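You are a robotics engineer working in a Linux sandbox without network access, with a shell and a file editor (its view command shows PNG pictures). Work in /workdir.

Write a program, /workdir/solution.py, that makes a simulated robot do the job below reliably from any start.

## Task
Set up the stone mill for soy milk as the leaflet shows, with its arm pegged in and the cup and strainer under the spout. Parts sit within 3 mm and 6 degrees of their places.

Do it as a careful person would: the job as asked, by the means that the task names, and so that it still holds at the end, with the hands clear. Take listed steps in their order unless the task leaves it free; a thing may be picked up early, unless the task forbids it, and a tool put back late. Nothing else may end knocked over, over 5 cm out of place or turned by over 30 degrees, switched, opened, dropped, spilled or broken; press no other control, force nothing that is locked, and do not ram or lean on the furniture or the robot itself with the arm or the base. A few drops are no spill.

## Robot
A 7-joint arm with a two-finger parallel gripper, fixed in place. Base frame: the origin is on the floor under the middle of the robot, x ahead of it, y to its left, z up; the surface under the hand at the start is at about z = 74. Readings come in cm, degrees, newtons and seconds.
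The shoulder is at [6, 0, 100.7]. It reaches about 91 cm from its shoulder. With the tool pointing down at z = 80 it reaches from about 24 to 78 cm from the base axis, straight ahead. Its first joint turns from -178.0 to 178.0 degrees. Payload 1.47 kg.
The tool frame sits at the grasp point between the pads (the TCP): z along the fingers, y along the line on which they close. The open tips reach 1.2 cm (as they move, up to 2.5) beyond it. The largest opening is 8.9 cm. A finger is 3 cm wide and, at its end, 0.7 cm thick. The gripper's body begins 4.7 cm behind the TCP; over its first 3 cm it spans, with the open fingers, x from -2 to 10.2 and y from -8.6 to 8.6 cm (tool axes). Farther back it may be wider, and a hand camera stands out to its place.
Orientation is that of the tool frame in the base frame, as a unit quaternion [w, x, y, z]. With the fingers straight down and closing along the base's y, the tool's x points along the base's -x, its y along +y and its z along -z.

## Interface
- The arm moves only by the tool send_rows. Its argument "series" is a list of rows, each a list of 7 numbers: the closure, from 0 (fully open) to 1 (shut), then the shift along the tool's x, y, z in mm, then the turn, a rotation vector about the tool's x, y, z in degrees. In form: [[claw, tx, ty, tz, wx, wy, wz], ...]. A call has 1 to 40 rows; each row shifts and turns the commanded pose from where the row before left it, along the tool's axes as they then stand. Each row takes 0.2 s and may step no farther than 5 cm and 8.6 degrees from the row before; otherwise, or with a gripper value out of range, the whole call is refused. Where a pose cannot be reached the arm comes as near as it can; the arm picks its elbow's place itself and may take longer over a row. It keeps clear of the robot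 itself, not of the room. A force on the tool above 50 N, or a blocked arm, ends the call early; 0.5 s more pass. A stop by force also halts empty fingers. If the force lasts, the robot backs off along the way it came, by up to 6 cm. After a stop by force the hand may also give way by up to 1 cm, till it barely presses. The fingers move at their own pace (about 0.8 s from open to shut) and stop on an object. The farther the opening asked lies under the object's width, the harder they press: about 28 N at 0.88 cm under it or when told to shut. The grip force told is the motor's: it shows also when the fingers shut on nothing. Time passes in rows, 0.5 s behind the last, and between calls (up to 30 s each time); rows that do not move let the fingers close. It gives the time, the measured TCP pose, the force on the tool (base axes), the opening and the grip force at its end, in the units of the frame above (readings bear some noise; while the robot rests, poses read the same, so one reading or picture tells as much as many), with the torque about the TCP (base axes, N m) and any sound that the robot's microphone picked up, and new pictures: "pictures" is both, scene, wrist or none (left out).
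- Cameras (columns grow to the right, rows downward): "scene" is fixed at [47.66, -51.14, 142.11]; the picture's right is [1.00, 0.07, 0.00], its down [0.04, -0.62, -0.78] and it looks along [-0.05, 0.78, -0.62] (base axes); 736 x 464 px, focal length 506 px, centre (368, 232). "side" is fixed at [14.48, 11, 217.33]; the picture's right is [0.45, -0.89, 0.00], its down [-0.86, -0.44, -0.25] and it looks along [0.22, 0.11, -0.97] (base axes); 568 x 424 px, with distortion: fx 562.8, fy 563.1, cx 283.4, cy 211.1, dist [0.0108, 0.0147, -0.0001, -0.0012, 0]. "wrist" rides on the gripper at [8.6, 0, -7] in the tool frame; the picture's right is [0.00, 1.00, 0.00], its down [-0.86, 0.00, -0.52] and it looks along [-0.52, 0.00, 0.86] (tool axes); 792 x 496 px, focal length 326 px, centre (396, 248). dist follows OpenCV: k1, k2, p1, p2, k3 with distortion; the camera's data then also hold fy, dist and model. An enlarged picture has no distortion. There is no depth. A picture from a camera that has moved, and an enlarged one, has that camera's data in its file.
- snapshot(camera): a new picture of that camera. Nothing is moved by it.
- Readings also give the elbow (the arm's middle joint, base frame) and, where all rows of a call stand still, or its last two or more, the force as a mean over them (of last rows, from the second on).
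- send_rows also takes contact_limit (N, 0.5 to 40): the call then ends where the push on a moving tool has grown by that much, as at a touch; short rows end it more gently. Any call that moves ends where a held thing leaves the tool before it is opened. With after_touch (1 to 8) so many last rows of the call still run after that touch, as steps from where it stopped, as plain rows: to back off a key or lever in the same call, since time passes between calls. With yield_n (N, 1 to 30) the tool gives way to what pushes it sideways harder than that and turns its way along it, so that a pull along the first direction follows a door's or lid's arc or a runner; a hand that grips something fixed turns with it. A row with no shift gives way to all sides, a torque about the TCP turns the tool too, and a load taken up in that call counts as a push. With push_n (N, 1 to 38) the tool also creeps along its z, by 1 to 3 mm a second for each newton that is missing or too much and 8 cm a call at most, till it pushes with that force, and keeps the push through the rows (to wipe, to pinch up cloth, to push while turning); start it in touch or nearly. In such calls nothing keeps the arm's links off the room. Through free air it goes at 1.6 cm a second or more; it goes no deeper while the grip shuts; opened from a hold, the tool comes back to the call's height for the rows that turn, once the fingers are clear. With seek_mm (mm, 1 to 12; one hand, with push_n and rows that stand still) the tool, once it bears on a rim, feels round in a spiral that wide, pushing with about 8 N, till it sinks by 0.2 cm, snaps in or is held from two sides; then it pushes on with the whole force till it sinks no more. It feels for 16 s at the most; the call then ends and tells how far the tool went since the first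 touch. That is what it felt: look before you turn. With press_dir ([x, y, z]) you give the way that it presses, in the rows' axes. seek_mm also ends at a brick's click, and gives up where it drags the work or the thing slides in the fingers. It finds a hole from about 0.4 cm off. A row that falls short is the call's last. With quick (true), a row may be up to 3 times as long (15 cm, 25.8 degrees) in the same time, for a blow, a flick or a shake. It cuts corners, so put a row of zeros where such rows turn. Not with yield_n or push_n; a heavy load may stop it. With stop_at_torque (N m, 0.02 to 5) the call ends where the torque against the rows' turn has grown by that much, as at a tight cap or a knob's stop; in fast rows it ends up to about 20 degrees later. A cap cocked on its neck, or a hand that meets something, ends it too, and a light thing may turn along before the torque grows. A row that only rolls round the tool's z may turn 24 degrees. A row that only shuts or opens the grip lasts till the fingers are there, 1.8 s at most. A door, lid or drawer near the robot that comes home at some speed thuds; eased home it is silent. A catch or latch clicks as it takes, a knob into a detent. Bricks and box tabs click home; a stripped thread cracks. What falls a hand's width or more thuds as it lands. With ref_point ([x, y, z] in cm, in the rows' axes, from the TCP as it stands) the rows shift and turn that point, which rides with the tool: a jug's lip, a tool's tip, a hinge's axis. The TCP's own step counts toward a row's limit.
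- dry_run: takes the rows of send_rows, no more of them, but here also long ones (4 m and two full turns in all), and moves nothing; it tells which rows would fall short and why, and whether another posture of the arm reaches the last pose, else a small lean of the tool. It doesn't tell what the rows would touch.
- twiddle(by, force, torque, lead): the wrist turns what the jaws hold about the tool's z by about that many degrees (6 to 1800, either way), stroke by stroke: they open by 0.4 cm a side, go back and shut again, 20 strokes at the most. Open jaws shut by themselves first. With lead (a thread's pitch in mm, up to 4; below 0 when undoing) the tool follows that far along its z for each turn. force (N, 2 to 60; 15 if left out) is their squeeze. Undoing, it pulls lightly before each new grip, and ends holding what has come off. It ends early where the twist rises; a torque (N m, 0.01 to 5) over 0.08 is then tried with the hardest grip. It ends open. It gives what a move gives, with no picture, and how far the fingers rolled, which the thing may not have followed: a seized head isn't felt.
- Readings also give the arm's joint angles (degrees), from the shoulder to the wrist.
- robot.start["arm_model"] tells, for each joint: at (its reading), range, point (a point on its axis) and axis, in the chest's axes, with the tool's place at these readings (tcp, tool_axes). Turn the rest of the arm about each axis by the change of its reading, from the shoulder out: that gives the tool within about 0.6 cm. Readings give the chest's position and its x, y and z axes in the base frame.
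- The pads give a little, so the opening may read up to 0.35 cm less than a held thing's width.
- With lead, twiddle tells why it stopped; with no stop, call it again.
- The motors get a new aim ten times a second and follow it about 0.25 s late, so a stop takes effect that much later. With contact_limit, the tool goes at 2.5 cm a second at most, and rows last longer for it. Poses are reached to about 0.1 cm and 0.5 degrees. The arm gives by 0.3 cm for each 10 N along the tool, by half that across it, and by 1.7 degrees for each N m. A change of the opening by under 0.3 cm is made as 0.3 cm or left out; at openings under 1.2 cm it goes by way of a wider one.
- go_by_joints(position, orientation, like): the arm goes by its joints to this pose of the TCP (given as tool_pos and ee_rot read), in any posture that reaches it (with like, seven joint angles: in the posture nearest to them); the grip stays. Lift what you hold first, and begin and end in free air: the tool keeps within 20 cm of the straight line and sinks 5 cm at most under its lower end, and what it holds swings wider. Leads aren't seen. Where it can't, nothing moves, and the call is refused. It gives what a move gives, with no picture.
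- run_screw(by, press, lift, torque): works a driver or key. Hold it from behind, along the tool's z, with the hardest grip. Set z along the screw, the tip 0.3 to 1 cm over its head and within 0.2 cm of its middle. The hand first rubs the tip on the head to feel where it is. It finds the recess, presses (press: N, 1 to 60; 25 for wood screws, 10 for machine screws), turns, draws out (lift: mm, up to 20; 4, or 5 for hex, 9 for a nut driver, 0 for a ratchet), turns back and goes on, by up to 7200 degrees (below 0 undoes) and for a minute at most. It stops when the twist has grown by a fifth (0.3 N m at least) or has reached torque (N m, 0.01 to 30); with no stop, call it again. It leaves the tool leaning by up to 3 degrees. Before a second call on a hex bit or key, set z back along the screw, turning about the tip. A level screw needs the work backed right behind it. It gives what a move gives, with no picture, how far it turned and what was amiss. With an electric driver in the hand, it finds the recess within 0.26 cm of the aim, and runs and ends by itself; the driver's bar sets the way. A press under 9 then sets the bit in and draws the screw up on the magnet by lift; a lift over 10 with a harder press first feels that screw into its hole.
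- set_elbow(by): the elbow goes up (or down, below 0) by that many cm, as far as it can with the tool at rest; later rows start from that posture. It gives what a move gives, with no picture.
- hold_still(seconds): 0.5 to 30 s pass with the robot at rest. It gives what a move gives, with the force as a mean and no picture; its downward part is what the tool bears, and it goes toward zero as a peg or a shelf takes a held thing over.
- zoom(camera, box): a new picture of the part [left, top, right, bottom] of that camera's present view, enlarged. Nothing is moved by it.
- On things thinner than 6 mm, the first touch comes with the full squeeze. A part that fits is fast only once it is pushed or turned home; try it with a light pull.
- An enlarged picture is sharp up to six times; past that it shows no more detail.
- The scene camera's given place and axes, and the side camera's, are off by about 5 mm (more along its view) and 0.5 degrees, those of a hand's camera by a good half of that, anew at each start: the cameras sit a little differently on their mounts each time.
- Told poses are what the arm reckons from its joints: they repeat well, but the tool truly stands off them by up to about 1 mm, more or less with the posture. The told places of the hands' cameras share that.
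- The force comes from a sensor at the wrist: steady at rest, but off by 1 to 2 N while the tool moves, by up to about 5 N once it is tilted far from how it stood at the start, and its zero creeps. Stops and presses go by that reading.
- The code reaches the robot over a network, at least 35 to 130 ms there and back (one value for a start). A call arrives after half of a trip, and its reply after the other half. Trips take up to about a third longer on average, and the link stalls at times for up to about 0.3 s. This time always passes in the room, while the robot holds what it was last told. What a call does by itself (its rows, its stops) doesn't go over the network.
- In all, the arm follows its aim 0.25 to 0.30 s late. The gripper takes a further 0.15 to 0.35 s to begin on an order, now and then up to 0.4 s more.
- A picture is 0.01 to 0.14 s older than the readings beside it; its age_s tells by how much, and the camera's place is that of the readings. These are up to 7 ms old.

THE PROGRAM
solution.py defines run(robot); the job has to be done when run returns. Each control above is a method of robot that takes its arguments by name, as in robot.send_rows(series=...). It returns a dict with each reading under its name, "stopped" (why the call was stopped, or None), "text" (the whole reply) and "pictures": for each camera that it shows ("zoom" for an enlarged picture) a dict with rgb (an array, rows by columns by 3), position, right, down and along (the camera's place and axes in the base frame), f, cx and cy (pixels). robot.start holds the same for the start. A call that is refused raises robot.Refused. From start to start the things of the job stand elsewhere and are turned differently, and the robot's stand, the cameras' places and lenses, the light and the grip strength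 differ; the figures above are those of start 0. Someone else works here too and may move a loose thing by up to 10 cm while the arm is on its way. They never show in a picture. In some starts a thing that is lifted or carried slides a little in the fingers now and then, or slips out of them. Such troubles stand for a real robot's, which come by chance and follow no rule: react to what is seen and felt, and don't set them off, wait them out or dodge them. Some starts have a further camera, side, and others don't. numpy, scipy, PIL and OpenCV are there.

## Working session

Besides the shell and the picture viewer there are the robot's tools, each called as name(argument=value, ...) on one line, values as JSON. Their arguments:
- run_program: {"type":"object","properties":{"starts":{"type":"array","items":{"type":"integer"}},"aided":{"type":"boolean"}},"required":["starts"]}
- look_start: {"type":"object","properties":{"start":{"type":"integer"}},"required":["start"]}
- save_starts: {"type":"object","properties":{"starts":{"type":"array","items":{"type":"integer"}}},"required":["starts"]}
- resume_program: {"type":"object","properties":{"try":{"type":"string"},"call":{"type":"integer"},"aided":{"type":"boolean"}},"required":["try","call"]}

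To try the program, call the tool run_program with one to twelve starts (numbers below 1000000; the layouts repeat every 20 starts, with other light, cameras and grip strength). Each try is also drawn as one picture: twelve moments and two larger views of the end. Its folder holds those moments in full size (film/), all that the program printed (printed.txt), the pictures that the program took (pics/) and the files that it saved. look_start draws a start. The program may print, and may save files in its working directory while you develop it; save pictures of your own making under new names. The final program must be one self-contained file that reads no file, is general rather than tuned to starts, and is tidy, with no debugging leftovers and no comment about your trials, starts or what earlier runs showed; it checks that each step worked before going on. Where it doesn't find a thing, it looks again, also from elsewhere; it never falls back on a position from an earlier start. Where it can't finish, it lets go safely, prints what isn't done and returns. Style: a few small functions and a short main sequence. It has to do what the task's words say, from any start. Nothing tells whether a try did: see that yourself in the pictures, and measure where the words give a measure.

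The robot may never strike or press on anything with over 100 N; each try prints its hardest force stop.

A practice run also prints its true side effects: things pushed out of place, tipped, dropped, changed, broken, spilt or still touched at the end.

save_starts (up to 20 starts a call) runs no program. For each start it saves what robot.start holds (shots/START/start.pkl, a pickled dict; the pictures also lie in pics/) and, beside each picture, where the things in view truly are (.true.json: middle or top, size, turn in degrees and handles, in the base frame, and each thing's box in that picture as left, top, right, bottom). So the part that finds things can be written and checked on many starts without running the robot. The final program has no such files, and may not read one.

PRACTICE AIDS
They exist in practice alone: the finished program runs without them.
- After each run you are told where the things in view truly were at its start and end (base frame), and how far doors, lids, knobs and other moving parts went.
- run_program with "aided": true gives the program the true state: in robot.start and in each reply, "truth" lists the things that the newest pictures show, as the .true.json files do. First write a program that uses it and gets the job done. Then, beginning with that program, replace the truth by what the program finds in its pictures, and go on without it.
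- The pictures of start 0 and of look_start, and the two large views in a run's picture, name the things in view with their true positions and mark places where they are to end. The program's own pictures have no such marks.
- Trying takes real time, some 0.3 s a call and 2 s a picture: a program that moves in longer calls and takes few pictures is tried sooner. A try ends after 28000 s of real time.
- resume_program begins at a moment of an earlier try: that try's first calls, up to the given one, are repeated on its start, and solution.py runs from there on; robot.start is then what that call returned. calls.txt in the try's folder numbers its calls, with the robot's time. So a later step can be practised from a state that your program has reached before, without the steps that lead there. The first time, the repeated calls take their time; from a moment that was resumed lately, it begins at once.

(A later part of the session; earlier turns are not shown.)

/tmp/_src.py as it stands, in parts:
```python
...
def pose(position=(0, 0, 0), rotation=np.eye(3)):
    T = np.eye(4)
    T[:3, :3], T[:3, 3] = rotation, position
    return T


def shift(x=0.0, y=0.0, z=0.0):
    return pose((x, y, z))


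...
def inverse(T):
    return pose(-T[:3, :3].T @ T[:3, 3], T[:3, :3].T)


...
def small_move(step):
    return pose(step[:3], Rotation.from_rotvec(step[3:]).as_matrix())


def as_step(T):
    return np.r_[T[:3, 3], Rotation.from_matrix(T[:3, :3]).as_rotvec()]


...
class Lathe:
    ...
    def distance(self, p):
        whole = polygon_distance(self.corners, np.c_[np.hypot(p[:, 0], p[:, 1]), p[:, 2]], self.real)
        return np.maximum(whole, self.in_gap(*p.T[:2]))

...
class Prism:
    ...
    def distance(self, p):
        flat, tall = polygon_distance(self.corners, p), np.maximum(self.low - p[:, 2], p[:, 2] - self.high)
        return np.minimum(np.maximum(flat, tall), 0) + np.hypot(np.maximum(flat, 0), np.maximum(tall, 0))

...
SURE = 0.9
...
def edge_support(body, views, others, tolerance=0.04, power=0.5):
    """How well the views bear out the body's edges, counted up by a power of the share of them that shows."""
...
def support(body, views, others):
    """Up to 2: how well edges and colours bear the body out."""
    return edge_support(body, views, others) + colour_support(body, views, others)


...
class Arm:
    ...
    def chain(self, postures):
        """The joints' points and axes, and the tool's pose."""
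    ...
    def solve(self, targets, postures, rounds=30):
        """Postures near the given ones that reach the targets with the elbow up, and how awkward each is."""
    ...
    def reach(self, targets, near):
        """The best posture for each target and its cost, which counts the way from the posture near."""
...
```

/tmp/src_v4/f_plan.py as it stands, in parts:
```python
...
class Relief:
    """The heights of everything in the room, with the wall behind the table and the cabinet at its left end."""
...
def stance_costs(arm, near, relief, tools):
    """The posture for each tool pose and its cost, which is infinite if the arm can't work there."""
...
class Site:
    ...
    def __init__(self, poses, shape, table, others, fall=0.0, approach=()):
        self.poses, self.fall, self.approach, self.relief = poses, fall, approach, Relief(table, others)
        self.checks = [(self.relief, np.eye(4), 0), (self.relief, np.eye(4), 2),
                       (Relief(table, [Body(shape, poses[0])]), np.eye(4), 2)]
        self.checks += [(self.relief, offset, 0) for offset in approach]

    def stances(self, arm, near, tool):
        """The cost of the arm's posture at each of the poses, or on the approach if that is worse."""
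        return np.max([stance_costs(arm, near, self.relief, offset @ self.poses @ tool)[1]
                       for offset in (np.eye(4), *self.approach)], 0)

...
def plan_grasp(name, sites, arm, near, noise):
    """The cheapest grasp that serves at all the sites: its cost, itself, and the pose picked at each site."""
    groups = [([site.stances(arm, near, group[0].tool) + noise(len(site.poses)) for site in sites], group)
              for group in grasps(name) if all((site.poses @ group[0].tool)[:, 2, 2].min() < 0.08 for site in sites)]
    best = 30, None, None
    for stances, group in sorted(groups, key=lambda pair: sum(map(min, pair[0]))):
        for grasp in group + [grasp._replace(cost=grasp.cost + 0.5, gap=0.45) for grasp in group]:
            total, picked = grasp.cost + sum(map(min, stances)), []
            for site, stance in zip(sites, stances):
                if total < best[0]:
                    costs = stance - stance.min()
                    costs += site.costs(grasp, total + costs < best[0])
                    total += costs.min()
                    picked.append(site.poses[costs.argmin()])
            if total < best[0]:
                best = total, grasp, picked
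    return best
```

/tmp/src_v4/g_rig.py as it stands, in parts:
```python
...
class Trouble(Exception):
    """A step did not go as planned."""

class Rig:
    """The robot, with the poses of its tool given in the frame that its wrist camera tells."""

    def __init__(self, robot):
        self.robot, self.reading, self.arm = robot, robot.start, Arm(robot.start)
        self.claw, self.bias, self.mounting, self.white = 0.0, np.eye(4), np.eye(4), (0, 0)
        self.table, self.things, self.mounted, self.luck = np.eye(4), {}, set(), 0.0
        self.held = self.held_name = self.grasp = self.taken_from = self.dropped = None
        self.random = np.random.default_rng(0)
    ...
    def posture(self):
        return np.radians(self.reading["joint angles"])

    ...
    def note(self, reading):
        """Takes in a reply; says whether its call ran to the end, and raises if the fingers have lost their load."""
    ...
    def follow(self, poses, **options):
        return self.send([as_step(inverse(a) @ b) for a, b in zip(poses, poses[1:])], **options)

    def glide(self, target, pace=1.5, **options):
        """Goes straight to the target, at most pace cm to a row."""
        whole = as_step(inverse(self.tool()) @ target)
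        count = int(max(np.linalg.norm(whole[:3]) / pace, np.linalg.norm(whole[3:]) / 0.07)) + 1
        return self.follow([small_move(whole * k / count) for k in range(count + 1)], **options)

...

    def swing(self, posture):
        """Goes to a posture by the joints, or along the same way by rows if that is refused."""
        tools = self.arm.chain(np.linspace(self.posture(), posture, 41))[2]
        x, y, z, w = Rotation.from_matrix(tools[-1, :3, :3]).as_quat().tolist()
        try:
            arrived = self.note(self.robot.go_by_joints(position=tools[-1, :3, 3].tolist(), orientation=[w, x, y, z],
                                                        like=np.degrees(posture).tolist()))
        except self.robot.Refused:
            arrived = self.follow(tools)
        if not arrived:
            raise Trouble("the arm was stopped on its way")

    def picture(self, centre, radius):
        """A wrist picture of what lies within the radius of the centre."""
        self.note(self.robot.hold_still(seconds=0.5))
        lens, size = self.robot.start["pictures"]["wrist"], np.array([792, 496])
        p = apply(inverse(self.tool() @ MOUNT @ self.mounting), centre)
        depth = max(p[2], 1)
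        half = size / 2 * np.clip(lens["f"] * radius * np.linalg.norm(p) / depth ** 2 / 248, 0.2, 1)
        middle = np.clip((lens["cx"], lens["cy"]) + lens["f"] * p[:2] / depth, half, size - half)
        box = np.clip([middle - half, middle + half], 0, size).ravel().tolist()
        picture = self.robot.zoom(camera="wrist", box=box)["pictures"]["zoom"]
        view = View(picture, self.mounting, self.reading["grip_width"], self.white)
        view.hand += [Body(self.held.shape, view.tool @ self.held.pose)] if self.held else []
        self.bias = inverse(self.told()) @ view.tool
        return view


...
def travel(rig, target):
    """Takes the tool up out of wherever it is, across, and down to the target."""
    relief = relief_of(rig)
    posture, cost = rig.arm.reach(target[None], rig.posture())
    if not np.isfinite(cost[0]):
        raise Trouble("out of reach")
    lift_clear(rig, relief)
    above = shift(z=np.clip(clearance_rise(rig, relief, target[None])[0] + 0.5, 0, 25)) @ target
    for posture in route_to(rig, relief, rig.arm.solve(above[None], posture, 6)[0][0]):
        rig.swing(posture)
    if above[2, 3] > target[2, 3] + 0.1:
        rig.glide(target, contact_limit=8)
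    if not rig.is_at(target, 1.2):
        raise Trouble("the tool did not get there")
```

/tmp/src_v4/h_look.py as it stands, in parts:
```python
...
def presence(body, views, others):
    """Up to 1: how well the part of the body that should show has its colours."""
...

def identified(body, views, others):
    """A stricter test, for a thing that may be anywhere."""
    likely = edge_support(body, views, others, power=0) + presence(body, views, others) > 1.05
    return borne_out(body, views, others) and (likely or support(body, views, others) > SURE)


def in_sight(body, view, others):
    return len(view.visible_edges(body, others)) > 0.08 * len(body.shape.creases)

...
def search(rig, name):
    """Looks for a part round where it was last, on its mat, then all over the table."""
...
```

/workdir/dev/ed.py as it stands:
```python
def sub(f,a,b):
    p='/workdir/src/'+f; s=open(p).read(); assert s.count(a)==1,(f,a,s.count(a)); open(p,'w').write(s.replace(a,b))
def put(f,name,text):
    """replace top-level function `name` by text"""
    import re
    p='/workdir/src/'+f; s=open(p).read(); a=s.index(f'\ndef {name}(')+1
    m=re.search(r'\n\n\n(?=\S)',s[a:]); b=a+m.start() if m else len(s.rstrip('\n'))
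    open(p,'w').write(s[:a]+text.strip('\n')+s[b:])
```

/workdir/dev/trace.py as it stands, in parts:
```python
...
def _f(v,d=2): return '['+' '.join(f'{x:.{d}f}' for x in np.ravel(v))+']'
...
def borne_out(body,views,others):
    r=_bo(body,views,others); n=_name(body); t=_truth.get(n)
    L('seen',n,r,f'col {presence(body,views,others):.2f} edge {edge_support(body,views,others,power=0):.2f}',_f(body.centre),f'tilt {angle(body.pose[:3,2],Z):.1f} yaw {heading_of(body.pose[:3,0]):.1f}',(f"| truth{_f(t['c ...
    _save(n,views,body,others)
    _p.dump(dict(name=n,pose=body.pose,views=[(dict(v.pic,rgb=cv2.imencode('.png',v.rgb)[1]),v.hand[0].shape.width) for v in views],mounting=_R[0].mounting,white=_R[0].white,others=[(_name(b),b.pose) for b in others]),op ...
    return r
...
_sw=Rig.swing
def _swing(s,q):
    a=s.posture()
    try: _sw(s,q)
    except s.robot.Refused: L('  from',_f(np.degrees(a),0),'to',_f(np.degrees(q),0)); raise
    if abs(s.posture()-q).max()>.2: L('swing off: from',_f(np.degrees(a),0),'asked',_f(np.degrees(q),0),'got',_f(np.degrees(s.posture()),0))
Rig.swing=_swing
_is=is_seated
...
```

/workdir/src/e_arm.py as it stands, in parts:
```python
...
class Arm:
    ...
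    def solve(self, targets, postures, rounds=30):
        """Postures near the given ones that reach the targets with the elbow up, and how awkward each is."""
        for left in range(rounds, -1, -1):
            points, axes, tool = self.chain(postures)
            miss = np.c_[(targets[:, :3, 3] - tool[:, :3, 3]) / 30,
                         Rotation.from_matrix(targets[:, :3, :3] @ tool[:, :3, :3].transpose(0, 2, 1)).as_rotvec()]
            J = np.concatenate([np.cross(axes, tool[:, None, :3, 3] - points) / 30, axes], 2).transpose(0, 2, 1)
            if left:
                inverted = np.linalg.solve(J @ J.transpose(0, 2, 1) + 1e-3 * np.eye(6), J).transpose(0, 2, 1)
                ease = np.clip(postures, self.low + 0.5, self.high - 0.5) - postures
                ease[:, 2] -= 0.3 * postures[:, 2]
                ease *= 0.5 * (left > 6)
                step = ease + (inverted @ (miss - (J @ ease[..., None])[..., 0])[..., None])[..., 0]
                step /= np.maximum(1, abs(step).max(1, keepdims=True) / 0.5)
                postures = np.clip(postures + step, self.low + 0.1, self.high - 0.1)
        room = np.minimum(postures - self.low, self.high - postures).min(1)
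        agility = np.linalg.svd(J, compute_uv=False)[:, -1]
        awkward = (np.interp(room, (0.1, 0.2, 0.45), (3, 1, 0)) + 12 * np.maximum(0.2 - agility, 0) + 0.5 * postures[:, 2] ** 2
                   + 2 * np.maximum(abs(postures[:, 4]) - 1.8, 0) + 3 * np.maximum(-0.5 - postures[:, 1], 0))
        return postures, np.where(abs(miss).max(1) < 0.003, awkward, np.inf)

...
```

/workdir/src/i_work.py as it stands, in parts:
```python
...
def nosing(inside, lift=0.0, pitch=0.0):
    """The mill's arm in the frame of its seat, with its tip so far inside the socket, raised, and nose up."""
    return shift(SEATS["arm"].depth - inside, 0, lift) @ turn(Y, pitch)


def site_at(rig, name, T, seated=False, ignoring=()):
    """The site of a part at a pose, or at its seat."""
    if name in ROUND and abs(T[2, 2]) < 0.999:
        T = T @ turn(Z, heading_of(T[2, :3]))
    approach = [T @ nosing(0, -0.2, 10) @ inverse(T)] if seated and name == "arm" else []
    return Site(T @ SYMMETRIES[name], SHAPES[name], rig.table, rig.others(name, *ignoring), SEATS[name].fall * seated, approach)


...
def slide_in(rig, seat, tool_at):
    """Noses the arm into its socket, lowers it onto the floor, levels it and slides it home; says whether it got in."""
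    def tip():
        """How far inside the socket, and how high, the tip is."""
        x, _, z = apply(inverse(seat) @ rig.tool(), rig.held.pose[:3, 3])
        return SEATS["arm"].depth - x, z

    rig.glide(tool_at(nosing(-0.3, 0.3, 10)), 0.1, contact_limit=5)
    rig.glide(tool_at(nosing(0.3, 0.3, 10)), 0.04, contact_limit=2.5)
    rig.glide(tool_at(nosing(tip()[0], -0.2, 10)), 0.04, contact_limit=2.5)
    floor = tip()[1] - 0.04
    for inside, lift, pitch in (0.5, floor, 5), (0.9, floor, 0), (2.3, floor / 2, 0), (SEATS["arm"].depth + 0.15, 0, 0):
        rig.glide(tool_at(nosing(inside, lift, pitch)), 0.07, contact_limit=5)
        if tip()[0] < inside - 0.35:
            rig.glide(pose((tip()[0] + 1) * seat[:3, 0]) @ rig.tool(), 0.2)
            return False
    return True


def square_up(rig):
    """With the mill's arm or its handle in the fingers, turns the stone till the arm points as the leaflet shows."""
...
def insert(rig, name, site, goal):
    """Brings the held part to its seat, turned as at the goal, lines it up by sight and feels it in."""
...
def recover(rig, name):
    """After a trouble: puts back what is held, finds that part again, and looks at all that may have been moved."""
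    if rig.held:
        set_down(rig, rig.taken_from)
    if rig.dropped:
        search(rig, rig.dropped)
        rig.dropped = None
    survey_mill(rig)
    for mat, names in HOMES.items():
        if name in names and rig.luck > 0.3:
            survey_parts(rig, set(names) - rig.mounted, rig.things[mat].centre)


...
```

```bash
cd /workdir && python3 - <<'E'
import sys; sys.path.insert(0,'dev')
from ed import sub,put
s=open('src/g_rig.py').read()
a=s.index('    def swing(self, posture):'); b=s.index('    def picture(self')
s=s[:a]+'''    def creep(self, posture):
        """Takes the tool by slow rows along the way that the joints would, so that a load is never flung."""
        tools = self.arm.chain(np.linspace(self.posture(), posture, 11))[2]
        rows = 10 * max(row_count(as_step(inverse(a) @ b), 1) for a, b in zip(tools, tools[1:]))
        return self.follow(self.arm.chain(np.linspace(self.posture(), posture, int(rows) + 2))[2])

    def swing(self, posture):
        """Goes to a posture: by the joints, unless there is a load or that is refused."""
        with suppress(self.robot.Refused):
            if not self.held:
                tool = self.arm.chain(posture[None])[2][0]
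                x, y, z, w = Rotation.from_matrix(tool[:3, :3]).as_quat().tolist()
                return self.note(self.robot.go_by_joints(position=tool[:3, 3].tolist(), orientation=[w, x, y, z],
                                                         like=np.degrees(posture).tolist()))
        return self.creep(posture)

'''+s[b:]
open('src/g_rig.py','w').write(s)
sub('g_rig.py','''        count = int(max(np.linalg.norm(whole[:3]) / pace, np.linalg.norm(whole[3:]) / 0.07)) + 1
''','''        count = int(row_count(whole, pace)) + 1
''')
sub('g_rig.py','''class Rig:''','''def row_count(step, pace):
    """How many rows a step takes at so many cm, or 4 degrees, to a row."""
    return max(np.linalg.norm(step[:3]) / pace, np.linalg.norm(step[3:]) / 0.07)


class Rig:''')
sub('g_rig.py','''        rig.swing(posture)
''','''        if not rig.swing(posture):
            raise Trouble("the arm was stopped on its way")
''')
sub('f_plan.py','''            if total < best[0]:
                best = total, grasp, picked
''','''            if total < best[0]:
                tools = np.array([shift(z=height) @ T @ grasp.tool for T in picked for height in (0, 4)])
                if np.isinf(arm.reach(tools, near)[1]).any():
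                    break
                best = total, grasp, picked
''')
put('h_look.py','identified','''
def identified(body, views, others):
    """A stricter test, for a thing that may be anywhere but inside another."""
    if not borne_out(body, views, others) or any(other.distance(body.centre[None])[0] < -0.3 for other in others):
        return False
    likely = edge_support(body, views, others, power=0) + presence(body, views, others) > 1.05
    return likely or support(body, views, others) > SURE
''')
sub('i_work.py','''        if tip()[0] < inside - 0.35:
            rig.glide(pose((tip()[0] + 1) * seat[:3, 0]) @ rig.tool(), 0.2)
            return False
    return True
''','''        if tip()[0] < inside - 0.35:
            break
    if tip()[0] > 2:
        return True
    rig.glide(pose((tip()[0] + 1) * seat[:3, 0]) @ rig.tool(), 0.2)
    return False
''')
sub('i_work.py','''    if rig.dropped:
        search(rig, rig.dropped)
        rig.dropped = None
''','''    dropped, rig.dropped = rig.dropped, None
    if dropped:
        search(rig, dropped)
''')
s=open('dev/trace.py').read()
s=s.replace("""    try: _sw(s,q)
""","""    try: r=_sw(s,q)
""").replace("""'got',_f(np.degrees(s.posture()),0))
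""","""'got',_f(np.degrees(s.posture()),0),'HELD' if s.held else '')
    return r
""")
open('dev/trace.py','w').write(s)
E
python3 dev/build.py trace; (timeout 500 python3 dev/mock.py 0 1 3 5 6 7 8 9 10 2>&1 | tail -12) & (sleep 1; cd /workdir; timeout 500 python3 dev/mock.py 11 12 13 14 16 18 19 2>&1 | tail -12); wait
```

```text
1936 lines
11 | 47s 250 calls | peg ['5.66'] []
12 | 55s 264 calls | peg ['4.29'] [] | handle ['30.00', '1.94', '3.57', '3.43', '3.45'] ['PARKED handl']
13 | 53s 289 calls | peg ['4.53'] [] | cup ['30.00', '1.46', '1.99', '1.66', '1.61'] ['PARKED cup']
14 | 53s 268 calls | peg ['7.62', '3.21', '3.45', '4.53', '4.82'] ['PARKED peg']
16 | 41s 244 calls | peg ['5.16'] []
18 | 75s 356 calls | arm ['3.42', '3.57', '4.11', '4.42', '4.86'] ['out of reach', 'PARKED arm', 'out of reach', 'PARKED arm']
19 | 56s 268 calls | peg ['30.00', '3.21', '3.37', '5.48', '5.65'] ['PARKED peg']
0 | 46s 260 calls
1 | 47s 253 calls
3 | 50s 252 calls
5 | 68s 286 calls | peg ['30.00', '5.99', '6.14', '4.96', '6.47'] ['PARKED peg'] | spout ['3.97'] ['SHORT [57 -7', 'SHORT [57 -7', 'SHORT [57 -7', 'SHORT [57 -7']
6 | 45s 239 calls
7 | 44s 241 calls
8 | 62s 274 calls | peg ['7.47', '3.27', '3.41', '4.84', '4.77'] ['PARKED peg']
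9 | 53s 278 calls | peg ['6.00', '3.25', '3.80', '5.19', '5.78'] ['PARKED peg']
10 | 47s 263 calls | peg ['5.30'] []
```

```bash
cd /workdir && python3 - <<'E'
s=open('dev/mock.py').read()
s=s.replace("""        for r in series:
            T=T@small_move(np.r_[np.array(r[1:4])/10,np.radians(r[4:])])
""","""        for k,r in enumerate(series):
            T=T@small_move(np.r_[np.array(r[1:4])/10,np.radians(r[4:])])
            if k%4==3: s.q=s.arm.solve(T[None],s.q[None],2)[0][0]
""")
open('dev/mock.py','w').write(s)
E
(timeout 500 python3 dev/mock.py -v 5 2>&1 | tail -22) > /tmp/m5 & (sleep 1; cd /workdir; timeout 500 python3 dev/mock.py -v 18 2>&1 | grep -v "peg\|cup\|hopper\|strainer\|handle" | tail -40) > /tmp/m18; wait; cat /tmp/m5 /tmp/m18
```

```text
PARKED peg
plan peg 2 3.60 g 1.54 w 1.2 gap 0.8 tilt 0 beta 90 at [2.07 -0.00 4.36]
take peg
plan handle 2 1.00 g 0.63 w 2.2 gap 0.8 tilt 0 beta 0 at [-0.00 0.00 5.62]
take handle
plan hopper 2 2.31 g 0.90 w 5.8 gap 0.8 tilt 2 beta 75 at [0.68 -0.00 4.61]
take hopper
plan cup 2 1.52 g 1.19 w 5.8 gap 0.8 tilt 0 beta 0 at [0.24 -0.00 5.51]
take cup
plan strainer 2 1.94 g 1.39 w 5.8 gap 0.8 tilt 22 beta 0 at [-0.22 -0.00 4.48]
take strainer
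plan spout 2 3.97 g 1.86 w 2.6 gap 0.8 tilt 0 beta 0 at [0.11 0.00 4.50]
take spout
SHORT [57 -7 101] [-24 8 18 101 -2 72 169]
SHORT [57 -7 95] [-22 9 16 108 -3 63 169]
SHORT [57 -7 90] [-19 12 12 113 -3 55 169]
SHORT [57 -7 90] [-17 13 10 113 -3 54 169]
SHORT [57 -7 89] [-15 13 7 113 -2 54 169]
SHORT [57 -7 89] [-13 13 6 114 -2 53 169]
SHORT [57 -7 88] [-11 14 4 114 -1 52 169]
SHORT [57 -7 87] [-10 15 3 115 -1 51 169]
5 | 77s 286 calls | peg ['30.00', '5.99', '6.14', '4.96', '6.47'] ['PARKED peg'] | spout ['3.97'] ['SHORT [57 -7', 'SHORT [57 -7', 'SHORT [57 -7', 'SHORT [57 -7']
plan pivot 2 2.18 g 1.45 w 1.2 gap 0.8 tilt 0 beta 0 at [-0.16 0.00 3.95]
take pivot
plan stone 2 1.91 g 1.34 w 5.2 gap 0.8 tilt 0 beta 0 at [-0.17 -0.65 6.03]
take stone
plan arm 2 3.42 g 2.06 w 2.6 gap 0.8 tilt 30 beta 30 at [8.51 0.00 2.59]
take arm
TROUBLE out of reach
PARKED arm
plan arm 2 3.57 g 2.06 w 2.6 gap 0.8 tilt 30 beta 150 at [8.51 0.00 -2.59]
take arm
TROUBLE out of reach
PARKED arm
plan arm 2 4.11 g 2.11 w 2.6 gap 0.8 tilt 30 beta 30 at [7.81 0.00 2.65]
take arm
TROUBLE out of reach
PARKED arm
plan arm 2 4.42 g 2.61 w 2.6 gap 0.8 tilt 30 beta 150 at [8.66 0.00 -2.84]
take arm
TROUBLE out of reach
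PARKED arm
plan arm 2 4.86 g 2.86 w 2.6 gap 0.8 tilt 30 beta 150 at [7.96 0.00 -2.91]
take arm
TROUBLE out of reach
PARKED arm
plan arm 2 5.32 g 3.01 w 2.6 gap 0.8 tilt 30 beta 150 at [7.26 0.00 -2.97]
take arm
TROUBLE out of reach
PARKED arm
plan arm 2 6.35 g 3.34 w 2.6 gap 0.8 tilt 15 beta 165 at [6.59 0.00 -2.95]
take arm
plan spout 2 1.96 g 1.06 w 2.6 gap 0.8 tilt 15 beta 15 at [1.57 0.00 4.07]
take spout
18 | 80s 356 calls | arm ['3.42', '3.57', '4.11', '4.42', '4.86'] ['out of reach', 'PARKED arm', 'out of reach', 'PARKED arm']
```

```bash
cd /workdir && python3 - <<'E'
import sys; sys.path.insert(0,'dev')
from ed import sub,put
sub('f_plan.py','''                tools = np.array([shift(z=height) @ T @ grasp.tool for T in picked for height in (0, 4)])
                if np.isinf(arm.reach(tools, near)[1]).any():
''','''                tools = [offset @ T @ grasp.tool for site, T in zip(sites, picked) for offset in (shift(z=4), *site.stops)]
                if np.isinf(arm.reach(np.array(tools), near)[1]).any():
''')
sub('f_plan.py','''        self.poses, self.fall, self.approach, self.relief = poses, fall, approach, Relief(table, others)''','''        self.poses, self.fall, self.stops, self.relief = poses, fall, (np.eye(4), *approach), Relief(table, others)''')
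sub('f_plan.py','''        return np.max([stance_costs(arm, near, self.relief, offset @ self.poses @ tool)[1]
                       for offset in (np.eye(4), *self.approach)], 0)''','''        return np.max([stance_costs(arm, near, self.relief, offset @ self.poses @ tool)[1] for offset in self.stops], 0)''')
sub('i_work.py','''    approach = [T @ nosing(0, -0.2, 10) @ inverse(T)] if seated and name == "arm" else []
''','''    approach = [T @ nosing(*stop, 10) @ inverse(T) for stop in ((0, -0.2), (-2, 1.5)) if seated and name == "arm"]
''')
sub('e_arm.py','(0.1, 0.2, 0.45), (3, 1, 0)','(0.1, 0.2, 0.45), (5, 1, 0)')
E
python3 dev/build.py trace; (timeout 560 python3 dev/mock.py 5 0 1 3 6 7 8 9 10 2>&1 | tail -12) > /tmp/m5 & (sleep 1; cd /workdir; timeout 560 python3 dev/mock.py 18 11 12 13 14 16 17 19 4 2>&1 | tail -12) > /tmp/m18; wait; cat /tmp/m5 /tmp/m18
```

```text
1935 lines
5 | 77s 286 calls | peg ['30.00', '5.99', '6.14', '4.96', '6.47'] ['PARKED peg'] | spout ['4.07'] ['SHORT [57 -7', 'SHORT [57 -7', 'SHORT [57 -7', 'SHORT [57 -7']
0 | 46s 260 calls
1 | 45s 252 calls
3 | 51s 253 calls
6 | 43s 239 calls
7 | 45s 241 calls
8 | 59s 274 calls | peg ['7.47', '3.27', '3.41', '4.84', '4.77'] ['PARKED peg']
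9 | 54s 278 calls | peg ['6.00', '3.25', '3.80', '5.19', '5.78'] ['PARKED peg']
10 | 46s 263 calls | peg ['5.30'] []
18 | 53s 256 calls
11 | 49s 250 calls | peg ['5.66'] []
12 | 52s 264 calls | peg ['4.29'] [] | handle ['30.00', '1.94', '3.57', '3.43', '3.45'] ['PARKED handl']
13 | 57s 289 calls | peg ['4.53'] [] | cup ['30.00', '1.46', '1.99', '1.66', '1.61'] ['PARKED cup']
14 | 50s 268 calls | peg ['7.62', '3.21', '3.45', '4.53', '4.82'] ['PARKED peg']
16 | 44s 244 calls | peg ['5.16'] []
17 | 61s 274 calls | arm ['30.00', '3.09', '4.61', '2.50', '2.63'] ['PARKED arm'] | peg ['4.24'] []
19 | 57s 268 calls | peg ['30.00', '3.21', '3.37', '5.48', '5.65'] ['PARKED peg']
4 | 49s 252 calls | peg ['4.05'] []
```

run_program(starts=[202,40,33,49,305,313,314,318,301], aided=true)

```text
start 202: the program ran to its end; ended at 1717 s after 850 calls; force stops 6, the hardest at 74 N; side effects: none; picture: runs/020_start202/film.png
truly, at the start (base frame, cm): stone mill basin middle [44.7, 32.1, 79.9], turned 63.0 degrees; brass pivot middle [28.1, 63.5, 74.6], turned 50.0 degrees; top millstone middle [30.3, 49.9, 77.5], turned -141.0 degrees; mill arm middle [17.7, 47.2, 75.7], turned -103.0 degrees; locking peg middle [19.1, 63.0, 76.2], turned -8.0 degrees; mill handle middle [31.8, 61.8, 75.4], turned 130.0 degrees; bean hopper middle [59.2, 18.0, 77.4], turned 84.0 degrees; soy milk cup middle [75.1, 10.4, 77.6], turned -83.0 degrees; pulp strainer middle [61.6, 1.5, 76.7], turned 59.0 degrees; bamboo spout middle [55.7, 9.4, 76.2], turned -6.0 degrees; green draining board middle [24.4, 51.6, 75.2], turned -51.0 degrees
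truly, at the end (base frame, cm): stone mill basin middle [44.7, 32.1, 79.9], turned 63.0 degrees; brass pivot middle [42.6, 28.3, 85.6], turned -117.0 degrees; top millstone middle [42.6, 28.4, 88.3], turned -27.0 degrees; mill arm middle [48.5, 25.3, 87.7], turned -27.0 degrees; locking peg middle [45.8, 26.6, 89.5], turned -20.0 degrees; mill handle middle [51.6, 23.7, 90.6], turned 31.0 degrees; bean hopper middle [42.6, 28.4, 91.7], turned 72.0 degrees; soy milk cup middle [49.1, 40.5, 78.2], turned -80.0 degrees; pulp strainer middle [49.1, 40.5, 80.3], turned 92.0 degrees; bamboo spout middle [56.3, 20.1, 75.2], turned -85.0 degrees; green draining board middle [66.3, 8.8, 74.5], turned -41.0 degrees
adius, distance, views, **options))
                 ~~~~~~~^^^^^^^^^^^^^^^^^^^^^^^^^^^^^^^^^^^^^^^^^^^^^^^^^
  File "solution.py", line 1215, in look_at
    return rig.picture(centre, radius)
           ~~~~~~~~~~~^^^^^^^^^^^^^^^^
  File "solution.py", line 1126, in picture
    picture = self.robot.zoom(camera="wrist", box=box)["pictures"]["zoom"]
              ~~~~~~~~~~~~~~~^^^^^^^^^^^^^^^^^^^^^^^^^
  File "solution.py", line 1832, in call
    if _n[0]>_cap[0]: raise RuntimeError('dev cap on calls')
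                      ^^^^^^^^^^^^^^^^^^^^^^^^^^^^^^^^^^^^^^
RuntimeError: dev cap on calls

start 40: the program ran to its end; ended at 960 s after 506 calls; force stops 0; side effects: none; picture: runs/020_start40/film.png
truly, at the start (base frame, cm): stone mill basin middle [48.8, 34.7, 79.9], turned 77.0 degrees; brass pivot middle [15.5, 47.3, 76.4], turned 47.0 degrees; top millstone middle [23.1, 52.4, 77.5], turned -125.0 degrees; mill arm middle [15.3, 56.1, 76.5], turned -125.0 degrees; locking peg middle [26.6, 45.4, 76.2], turned 72.0 degrees; mill handle middle [19.9, 44.6, 78.6], turned -15.0 degrees; bean hopper middle [63.5, 16.9, 77.4], turned 120.0 degrees; soy milk cup middle [69.0, 3.3, 77.6], turned 62.0 degrees; pulp strainer middle [65.4, -6.7, 76.2], turned -173.0 degrees; bamboo spout middle [55.3, 13.3, 76.2], turned 80.0 degrees; green draining board middle [60.9, 7.0, 74.5], turned -47.0 degrees
truly, at the end (base frame, cm): stone mill basin middle [48.8, 34.7, 79.9], turned 77.0 degrees; brass pivot middle [47.8, 30.5, 85.6], turned 17.0 degrees; top millstone middle [47.7, 30.6, 88.3], turned -13.0 degrees; mill arm middle [54.2, 29.1, 87.7], turned -13.0 degrees; locking peg middle [51.3, 29.8, 89.5], turned 29.0 degrees; mill handle middle [57.6, 28.3, 90.6], turned -59.0 degrees; bean hopper middle [47.8, 30.6, 91.7], turned 136.0 degrees; soy milk cup middle [50.9, 43.9, 78.2], turned 156.0 degrees; pulp strainer middle [51.0, 44.0, 80.3], turned -82.0 degrees; bamboo spout middle [49.8, 39.6, 84.3], turned 77.0 degrees; green draining board middle [60.9, 7.0, 74.5], turned -47.0 degrees
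The mill is set up.

start 33: the program ran to its end; ended at 957 s after 520 calls; force stops 0; side effects: none; picture: runs/020_start33/film.png
truly, at the start (base frame, cm): stone mill basin middle [44.5, 44.5, 79.9], turned 25.0 degrees; brass pivot middle [9.8, 54.6, 76.4], turned 34.0 degrees; top millstone middle [24.9, 56.1, 77.5], turned -142.0 degrees; mill arm middle [12.1, 66.3, 75.7], turned -71.0 degrees; locking peg middle [20.5, 69.9, 75.6], turned 82.0 degrees; mill handle middle [15.8, 58.1, 78.6], turned 41.0 degrees; bean hopper middle [66.3, 23.3, 77.4], turned 180.0 degrees; soy milk cup middle [76.6, 16.4, 77.2], turned -82.0 degrees; pulp strainer middle [58.9, 6.5, 76.7], turned 70.0 degrees; bamboo spout middle [57.3, 26.8, 76.2], turned -139.0 degrees; green draining board middle [62.1, 15.8, 74.5], turned -48.0 degrees
truly, at the end (base frame, cm): stone mill basin middle [44.5, 44.5, 79.9], turned 25.0 degrees; brass pivot middle [40.5, 42.7, 85.6], turned -5.0 degrees; top millstone middle [40.5, 42.8, 88.3], turned -65.0 degrees; mill arm middle [43.3, 36.8, 87.7], turned -65.0 degrees; locking peg middle [42.1, 39.4, 89.5], turned -156.0 degrees; mill handle middle [44.8, 33.7, 90.6], turned -20.0 degrees; bean hopper middle [40.5, 42.7, 91.7], turned -140.0 degrees; soy milk cup middle [53.1, 48.5, 78.2], turned -52.0 degrees; pulp strainer middle [53.1, 48.5, 80.3], turned 20.0 degrees; bamboo spout middle [49.1, 46.6, 84.3], turned 25.0 degrees; green draining board middle [62.1, 15.8, 74.5], turned -48.0 degrees; stone mill leaflet middle [72.5, 58.0, 87.3], turned -44.0 degrees
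The mill is set up.

start 49: the program ran to its end; ended at 965 s after 545 calls; force stops 0; side effects: none; picture: runs/020_start49/film.png
truly, at the start (base frame, cm): stone mill basin middle [53.0, 37.9, 79.9], turned 27.0 degrees; brass pivot middle [8.3, 53.6, 75.4], turned 28.0 degrees; top millstone middle [29.2, 42.9, 77.5], turned -70.0 degrees; mill arm middle [15.8, 47.4, 75.7], turned -6.0 degrees; locking peg middle [18.7, 63.2, 75.6], turned -33.0 degrees; mill handle middle [22.8, 61.1, 78.6], turned -33.0 degrees; bean hopper middle [62.7, 21.4, 77.4], turned 57.0 degrees; soy milk cup middle [73.2, 13.4, 77.6], turned 116.0 degrees; pulp strainer middle [62.1, 5.5, 76.7], turned 28.0 degrees; bamboo spout middle [71.3, 0.0, 75.9], turned -134.0 degrees; green draining board middle [65.9, 12.1, 74.5], turned -47.0 degrees
truly, at the end (base frame, cm): stone mill basin middle [53.0, 37.9, 79.9], turned 27.0 degrees; brass pivot middle [49.2, 36.0, 85.6], turned -63.0 degrees; top millstone middle [49.2, 36.1, 88.3], turned -63.0 degrees; mill arm middle [52.2, 30.2, 87.7], turned -63.0 degrees; locking peg middle [50.8, 32.9, 89.5], turned -167.0 degrees; mill handle middle [53.7, 27.1, 90.6], turned -67.0 degrees; bean hopper middle [49.1, 36.1, 91.7], turned 70.0 degrees; soy milk cup middle [61.4, 42.2, 78.2], turned 143.0 degrees; pulp strainer middle [61.4, 42.3, 80.3], turned 35.0 degrees; bamboo spout middle [57.6, 40.2, 84.3], turned 27.0 degrees; green draining board middle [65.9, 12.1, 74.5], turned -47.0 degrees
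The mill is set up.

start 305: the program ran to its end; ended at 1057 s after 575 calls; force stops 0; side effects: none; picture: runs/020_start305/film.png
truly, at the start (base frame, cm): stone mill basin middle [52.2, -7.3, 79.9], turned 3.0 degrees; brass pivot middle [44.4, 18.0, 76.4], turned -50.0 degrees; top millstone middle [54.3, 13.5, 77.3], turned -24.0 degrees; mill arm middle [46.6, 29.2, 76.1], turned -134.0 degrees; locking peg middle [35.2, 30.9, 74.6], turned -25.0 degrees; mill handle middle [43.1, 13.4, 78.6], turned 139.0 degrees; bean hopper middle [55.3, -35.5, 76.3], turned -103.0 degrees; soy milk cup middle [51.4, -49.7, 77.6], turned 103.0 degrees; pulp strainer middle [33.5, -44.4, 76.3], turned 113.0 degrees; bamboo spout middle [37.2, -31.8, 76.2], turned 127.0 degrees; green draining board middle [44.6, 21.6, 75.2], turned -101.0 degrees
truly, at the end (base frame, cm): stone mill basin middle [52.2, -7.3, 79.9], turned 3.0 degrees; brass pivot middle [47.8, -7.5, 85.6], turned -38.0 degrees; top millstone middle [47.9, -7.5, 88.3], turned -87.0 degrees; mill arm middle [48.2, -14.1, 87.7], turned -88.0 degrees; locking peg middle [48.1, -11.1, 89.5], turned -116.0 degrees; mill handle middle [48.3, -17.5, 90.6], turned 95.0 degrees; bean hopper middle [47.8, -7.5, 91.7], turned -145.0 degrees; soy milk cup middle [61.6, -6.9, 78.2], turned 135.0 degrees; pulp strainer middle [61.6, -7.0, 80.3], turned 168.0 degrees; bamboo spout middle [57.2, -7.0, 84.3], turned 3.0 degrees; green draining board middle [43.9, -40.6, 74.5], turned -80.0 degrees
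The mill is set up.

start 313: the program ran to its end; ended at 965 s after 519 calls; force stops 0; side effects: none; picture: runs/020_start313/film.png
truly, at the start (base frame, cm): stone mill basin middle [44.5, 44.5, 79.9], turned 25.0 degrees; brass pivot middle [9.8, 54.6, 76.4], turned 34.0 degrees; top millstone middle [24.9, 56.1, 77.5], turned -142.0 degrees; mill arm middle [12.1, 66.3, 75.7], turned -71.0 degrees; locking peg middle [20.5, 69.9, 75.6], turned 82.0 degrees; mill handle middle [15.8, 58.1, 78.6], turned 41.0 degrees; bean hopper middle [66.3, 23.3, 77.4], turned 180.0 degrees; soy milk cup middle [76.6, 16.4, 77.2], turned -82.0 degrees; pulp strainer middle [58.9, 6.5, 76.7], turned 70.0 degrees; bamboo spout middle [57.3, 26.8, 76.2], turned -139.0 degrees
truly, at the end (base frame, cm): stone mill basin middle [44.5, 44.5, 79.9], turned 25.0 degrees; brass pivot middle [40.6, 42.7, 85.6], turned -5.0 degrees; top millstone middle [40.5, 42.8, 88.3], turned -65.0 degrees; mill arm middle [43.4, 36.8, 87.7], turned -65.0 degrees; locking peg middle [42.1, 39.4, 89.5], turned -153.0 degrees; mill handle middle [44.8, 33.8, 90.6], turned 6.0 degrees; bean hopper middle [40.5, 42.8, 91.7], turned -155.0 degrees; soy milk cup middle [53.1, 48.5, 78.2], turned -66.0 degrees; pulp strainer middle [53.2, 48.6, 80.3], turned 35.0 degrees; bamboo spout middle [49.1, 46.7, 84.3], turned 25.0 degrees; green draining board middle [19.1, 57.9, 75.2], turned -52.0 degrees
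The mill is set up.

start 314: the program ran to its end; ended at 1154 s after 647 calls; force stops 0; side effects: none; picture: runs/020_start314/film.png
truly, at the start (base frame, cm): stone mill basin middle [49.5, 3.4, 79.9], turned 20.0 degrees; brass pivot middle [32.2, 40.4, 76.4], turned 126.0 degrees; top millstone middle [48.9, 26.4, 77.5], turned 13.0 degrees; mill arm middle [31.8, 33.9, 75.7], turned 33.0 degrees; locking peg middle [37.8, 46.1, 75.6], turned -131.0 degrees; mill handle middle [27.1, 26.5, 75.1], turned 84.0 degrees; bean hopper middle [45.2, -18.3, 77.4], turned -173.0 degrees; soy milk cup middle [45.9, -28.3, 77.6], turned -111.0 degrees; pulp strainer middle [32.1, -35.4, 76.7], turned -116.0 degrees; bamboo spout middle [34.5, -17.8, 76.2], turned 28.0 degrees; green draining board middle [41.0, 36.0, 75.2], turned -94.0 degrees; stone mill leaflet middle [76.9, 11.6, 87.3], turned -92.0 degrees
truly, at the end (base frame, cm): stone mill basin middle [49.5, 3.5, 79.9], turned 20.0 degrees; brass pivot middle [45.4, 2.0, 85.6], turned 80.0 degrees; top millstone middle [45.4, 2.1, 88.3], turned -71.0 degrees; mill arm middle [47.6, -4.1, 87.7], turned -70.0 degrees; locking peg middle [46.6, -1.3, 89.5], turned 139.0 degrees; mill handle middle [48.8, -7.3, 90.6], turned 18.0 degrees; bean hopper middle [45.5, 2.1, 91.7], turned -138.0 degrees; soy milk cup middle [58.4, 6.7, 78.2], turned -151.0 degrees; pulp strainer middle [58.5, 6.7, 80.3], turned 45.0 degrees; bamboo spout middle [54.3, 5.2, 84.3], turned 20.0 degrees; green draining board middle [39.9, -26.0, 74.5], turned -84.0 degrees
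The mill is set up.

start 318: the program ran to its end; ended at 826 s after 453 calls; force stops 0; side effects: none; picture: runs/020_start318/film.png
truly, at the start (base frame, cm): stone mill basin middle [44.8, 36.3, 79.9], turned -153.0 degrees; brass pivot middle [12.3, 58.1, 76.4], turned 138.0 degrees; top millstone middle [28.6, 56.3, 77.5], turned -51.0 degrees; mill arm middle [21.8, 72.0, 74.7], turned -36.0 degrees; locking peg middle [15.4, 52.5, 75.6], turned -130.0 degrees; mill handle middle [31.4, 48.2, 75.1], turned -116.0 degrees; bean hopper middle [58.1, 20.5, 77.4], turned -21.0 degrees; soy milk cup middle [69.9, 9.0, 77.6], turned 32.0 degrees; pulp strainer middle [59.0, 3.9, 76.7], turned 168.0 degrees; bamboo spout middle [50.8, 16.9, 76.2], turned 121.0 degrees; green draining board middle [63.6, 13.6, 74.5], turned -56.0 degrees
truly, at the end (base frame, cm): stone mill basin middle [44.8, 36.3, 79.9], turned -153.0 degrees; brass pivot middle [48.7, 38.2, 85.6], turned 87.0 degrees; top millstone middle [48.8, 38.1, 88.3], turned 117.0 degrees; mill arm middle [45.8, 44.0, 87.7], turned 116.0 degrees; locking peg middle [47.0, 41.4, 89.5], turned 54.0 degrees; mill handle middle [44.3, 47.1, 90.6], turned -137.0 degrees; bean hopper middle [48.8, 38.1, 91.7], turned 7.0 degrees; soy milk cup middle [36.5, 32.1, 78.2], turned -151.0 degrees; pulp strainer middle [36.5, 32.1, 80.3], turned -61.0 degrees; bamboo spout middle [40.3, 34.0, 84.3], turned -153.0 degrees; green draining board middle [18.2, 56.4, 75.2], turned -41.0 degrees
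The mill is set up.

start 301: the program ran to its end; ended at 816 s after 454 calls; force stops 0; side effects: none; picture: runs/020_start301/film.png
truly, at the start (base frame, cm): stone mill basin middle [43.9, -13.3, 79.9], turned -153.0 degrees; brass pivot middle [49.4, 28.4, 75.4], turned 37.0 degrees; top millstone middle [47.3, 13.4, 77.3], turned 156.0 degrees; mill arm middle [38.7, 27.5, 75.7], turned 50.0 degrees; locking peg middle [30.8, 8.0, 76.2], turned 31.0 degrees; mill handle middle [29.2, 16.6, 78.6], turned 48.0 degrees; bean hopper middle [52.4, -33.7, 76.3], turned 140.0 degrees; soy milk cup middle [47.1, -48.5, 77.6], turned 7.0 degrees; pulp strainer middle [33.3, -52.0, 76.7], turned 162.0 degrees; bamboo spout middle [34.4, -35.3, 76.2], turned -143.0 degrees; green draining board middle [37.3, 18.7, 75.2], turned -103.0 degrees
truly, at the end (base frame, cm): stone mill basin middle [44.0, -13.3, 79.9], turned -153.0 degrees; brass pivot middle [47.9, -11.3, 85.6], turned -6.0 degrees; top millstone middle [47.9, -11.4, 88.3], turned 117.0 degrees; mill arm middle [44.8, -5.5, 87.7], turned 118.0 degrees; locking peg middle [46.1, -8.0, 89.5], turned -2.0 degrees; mill handle middle [43.1, -2.4, 90.6], turned 16.0 degrees; bean hopper middle [48.0, -11.4, 91.7], turned -123.0 degrees; soy milk cup middle [35.6, -17.6, 78.2], turned -70.0 degrees; pulp strainer middle [35.6, -17.6, 80.3], turned 56.0 degrees; bamboo spout middle [39.5, -15.6, 84.3], turned -153.0 degrees; green draining board middle [37.3, 18.7, 75.2], turned -103.0 degrees
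The mill is set up.
```

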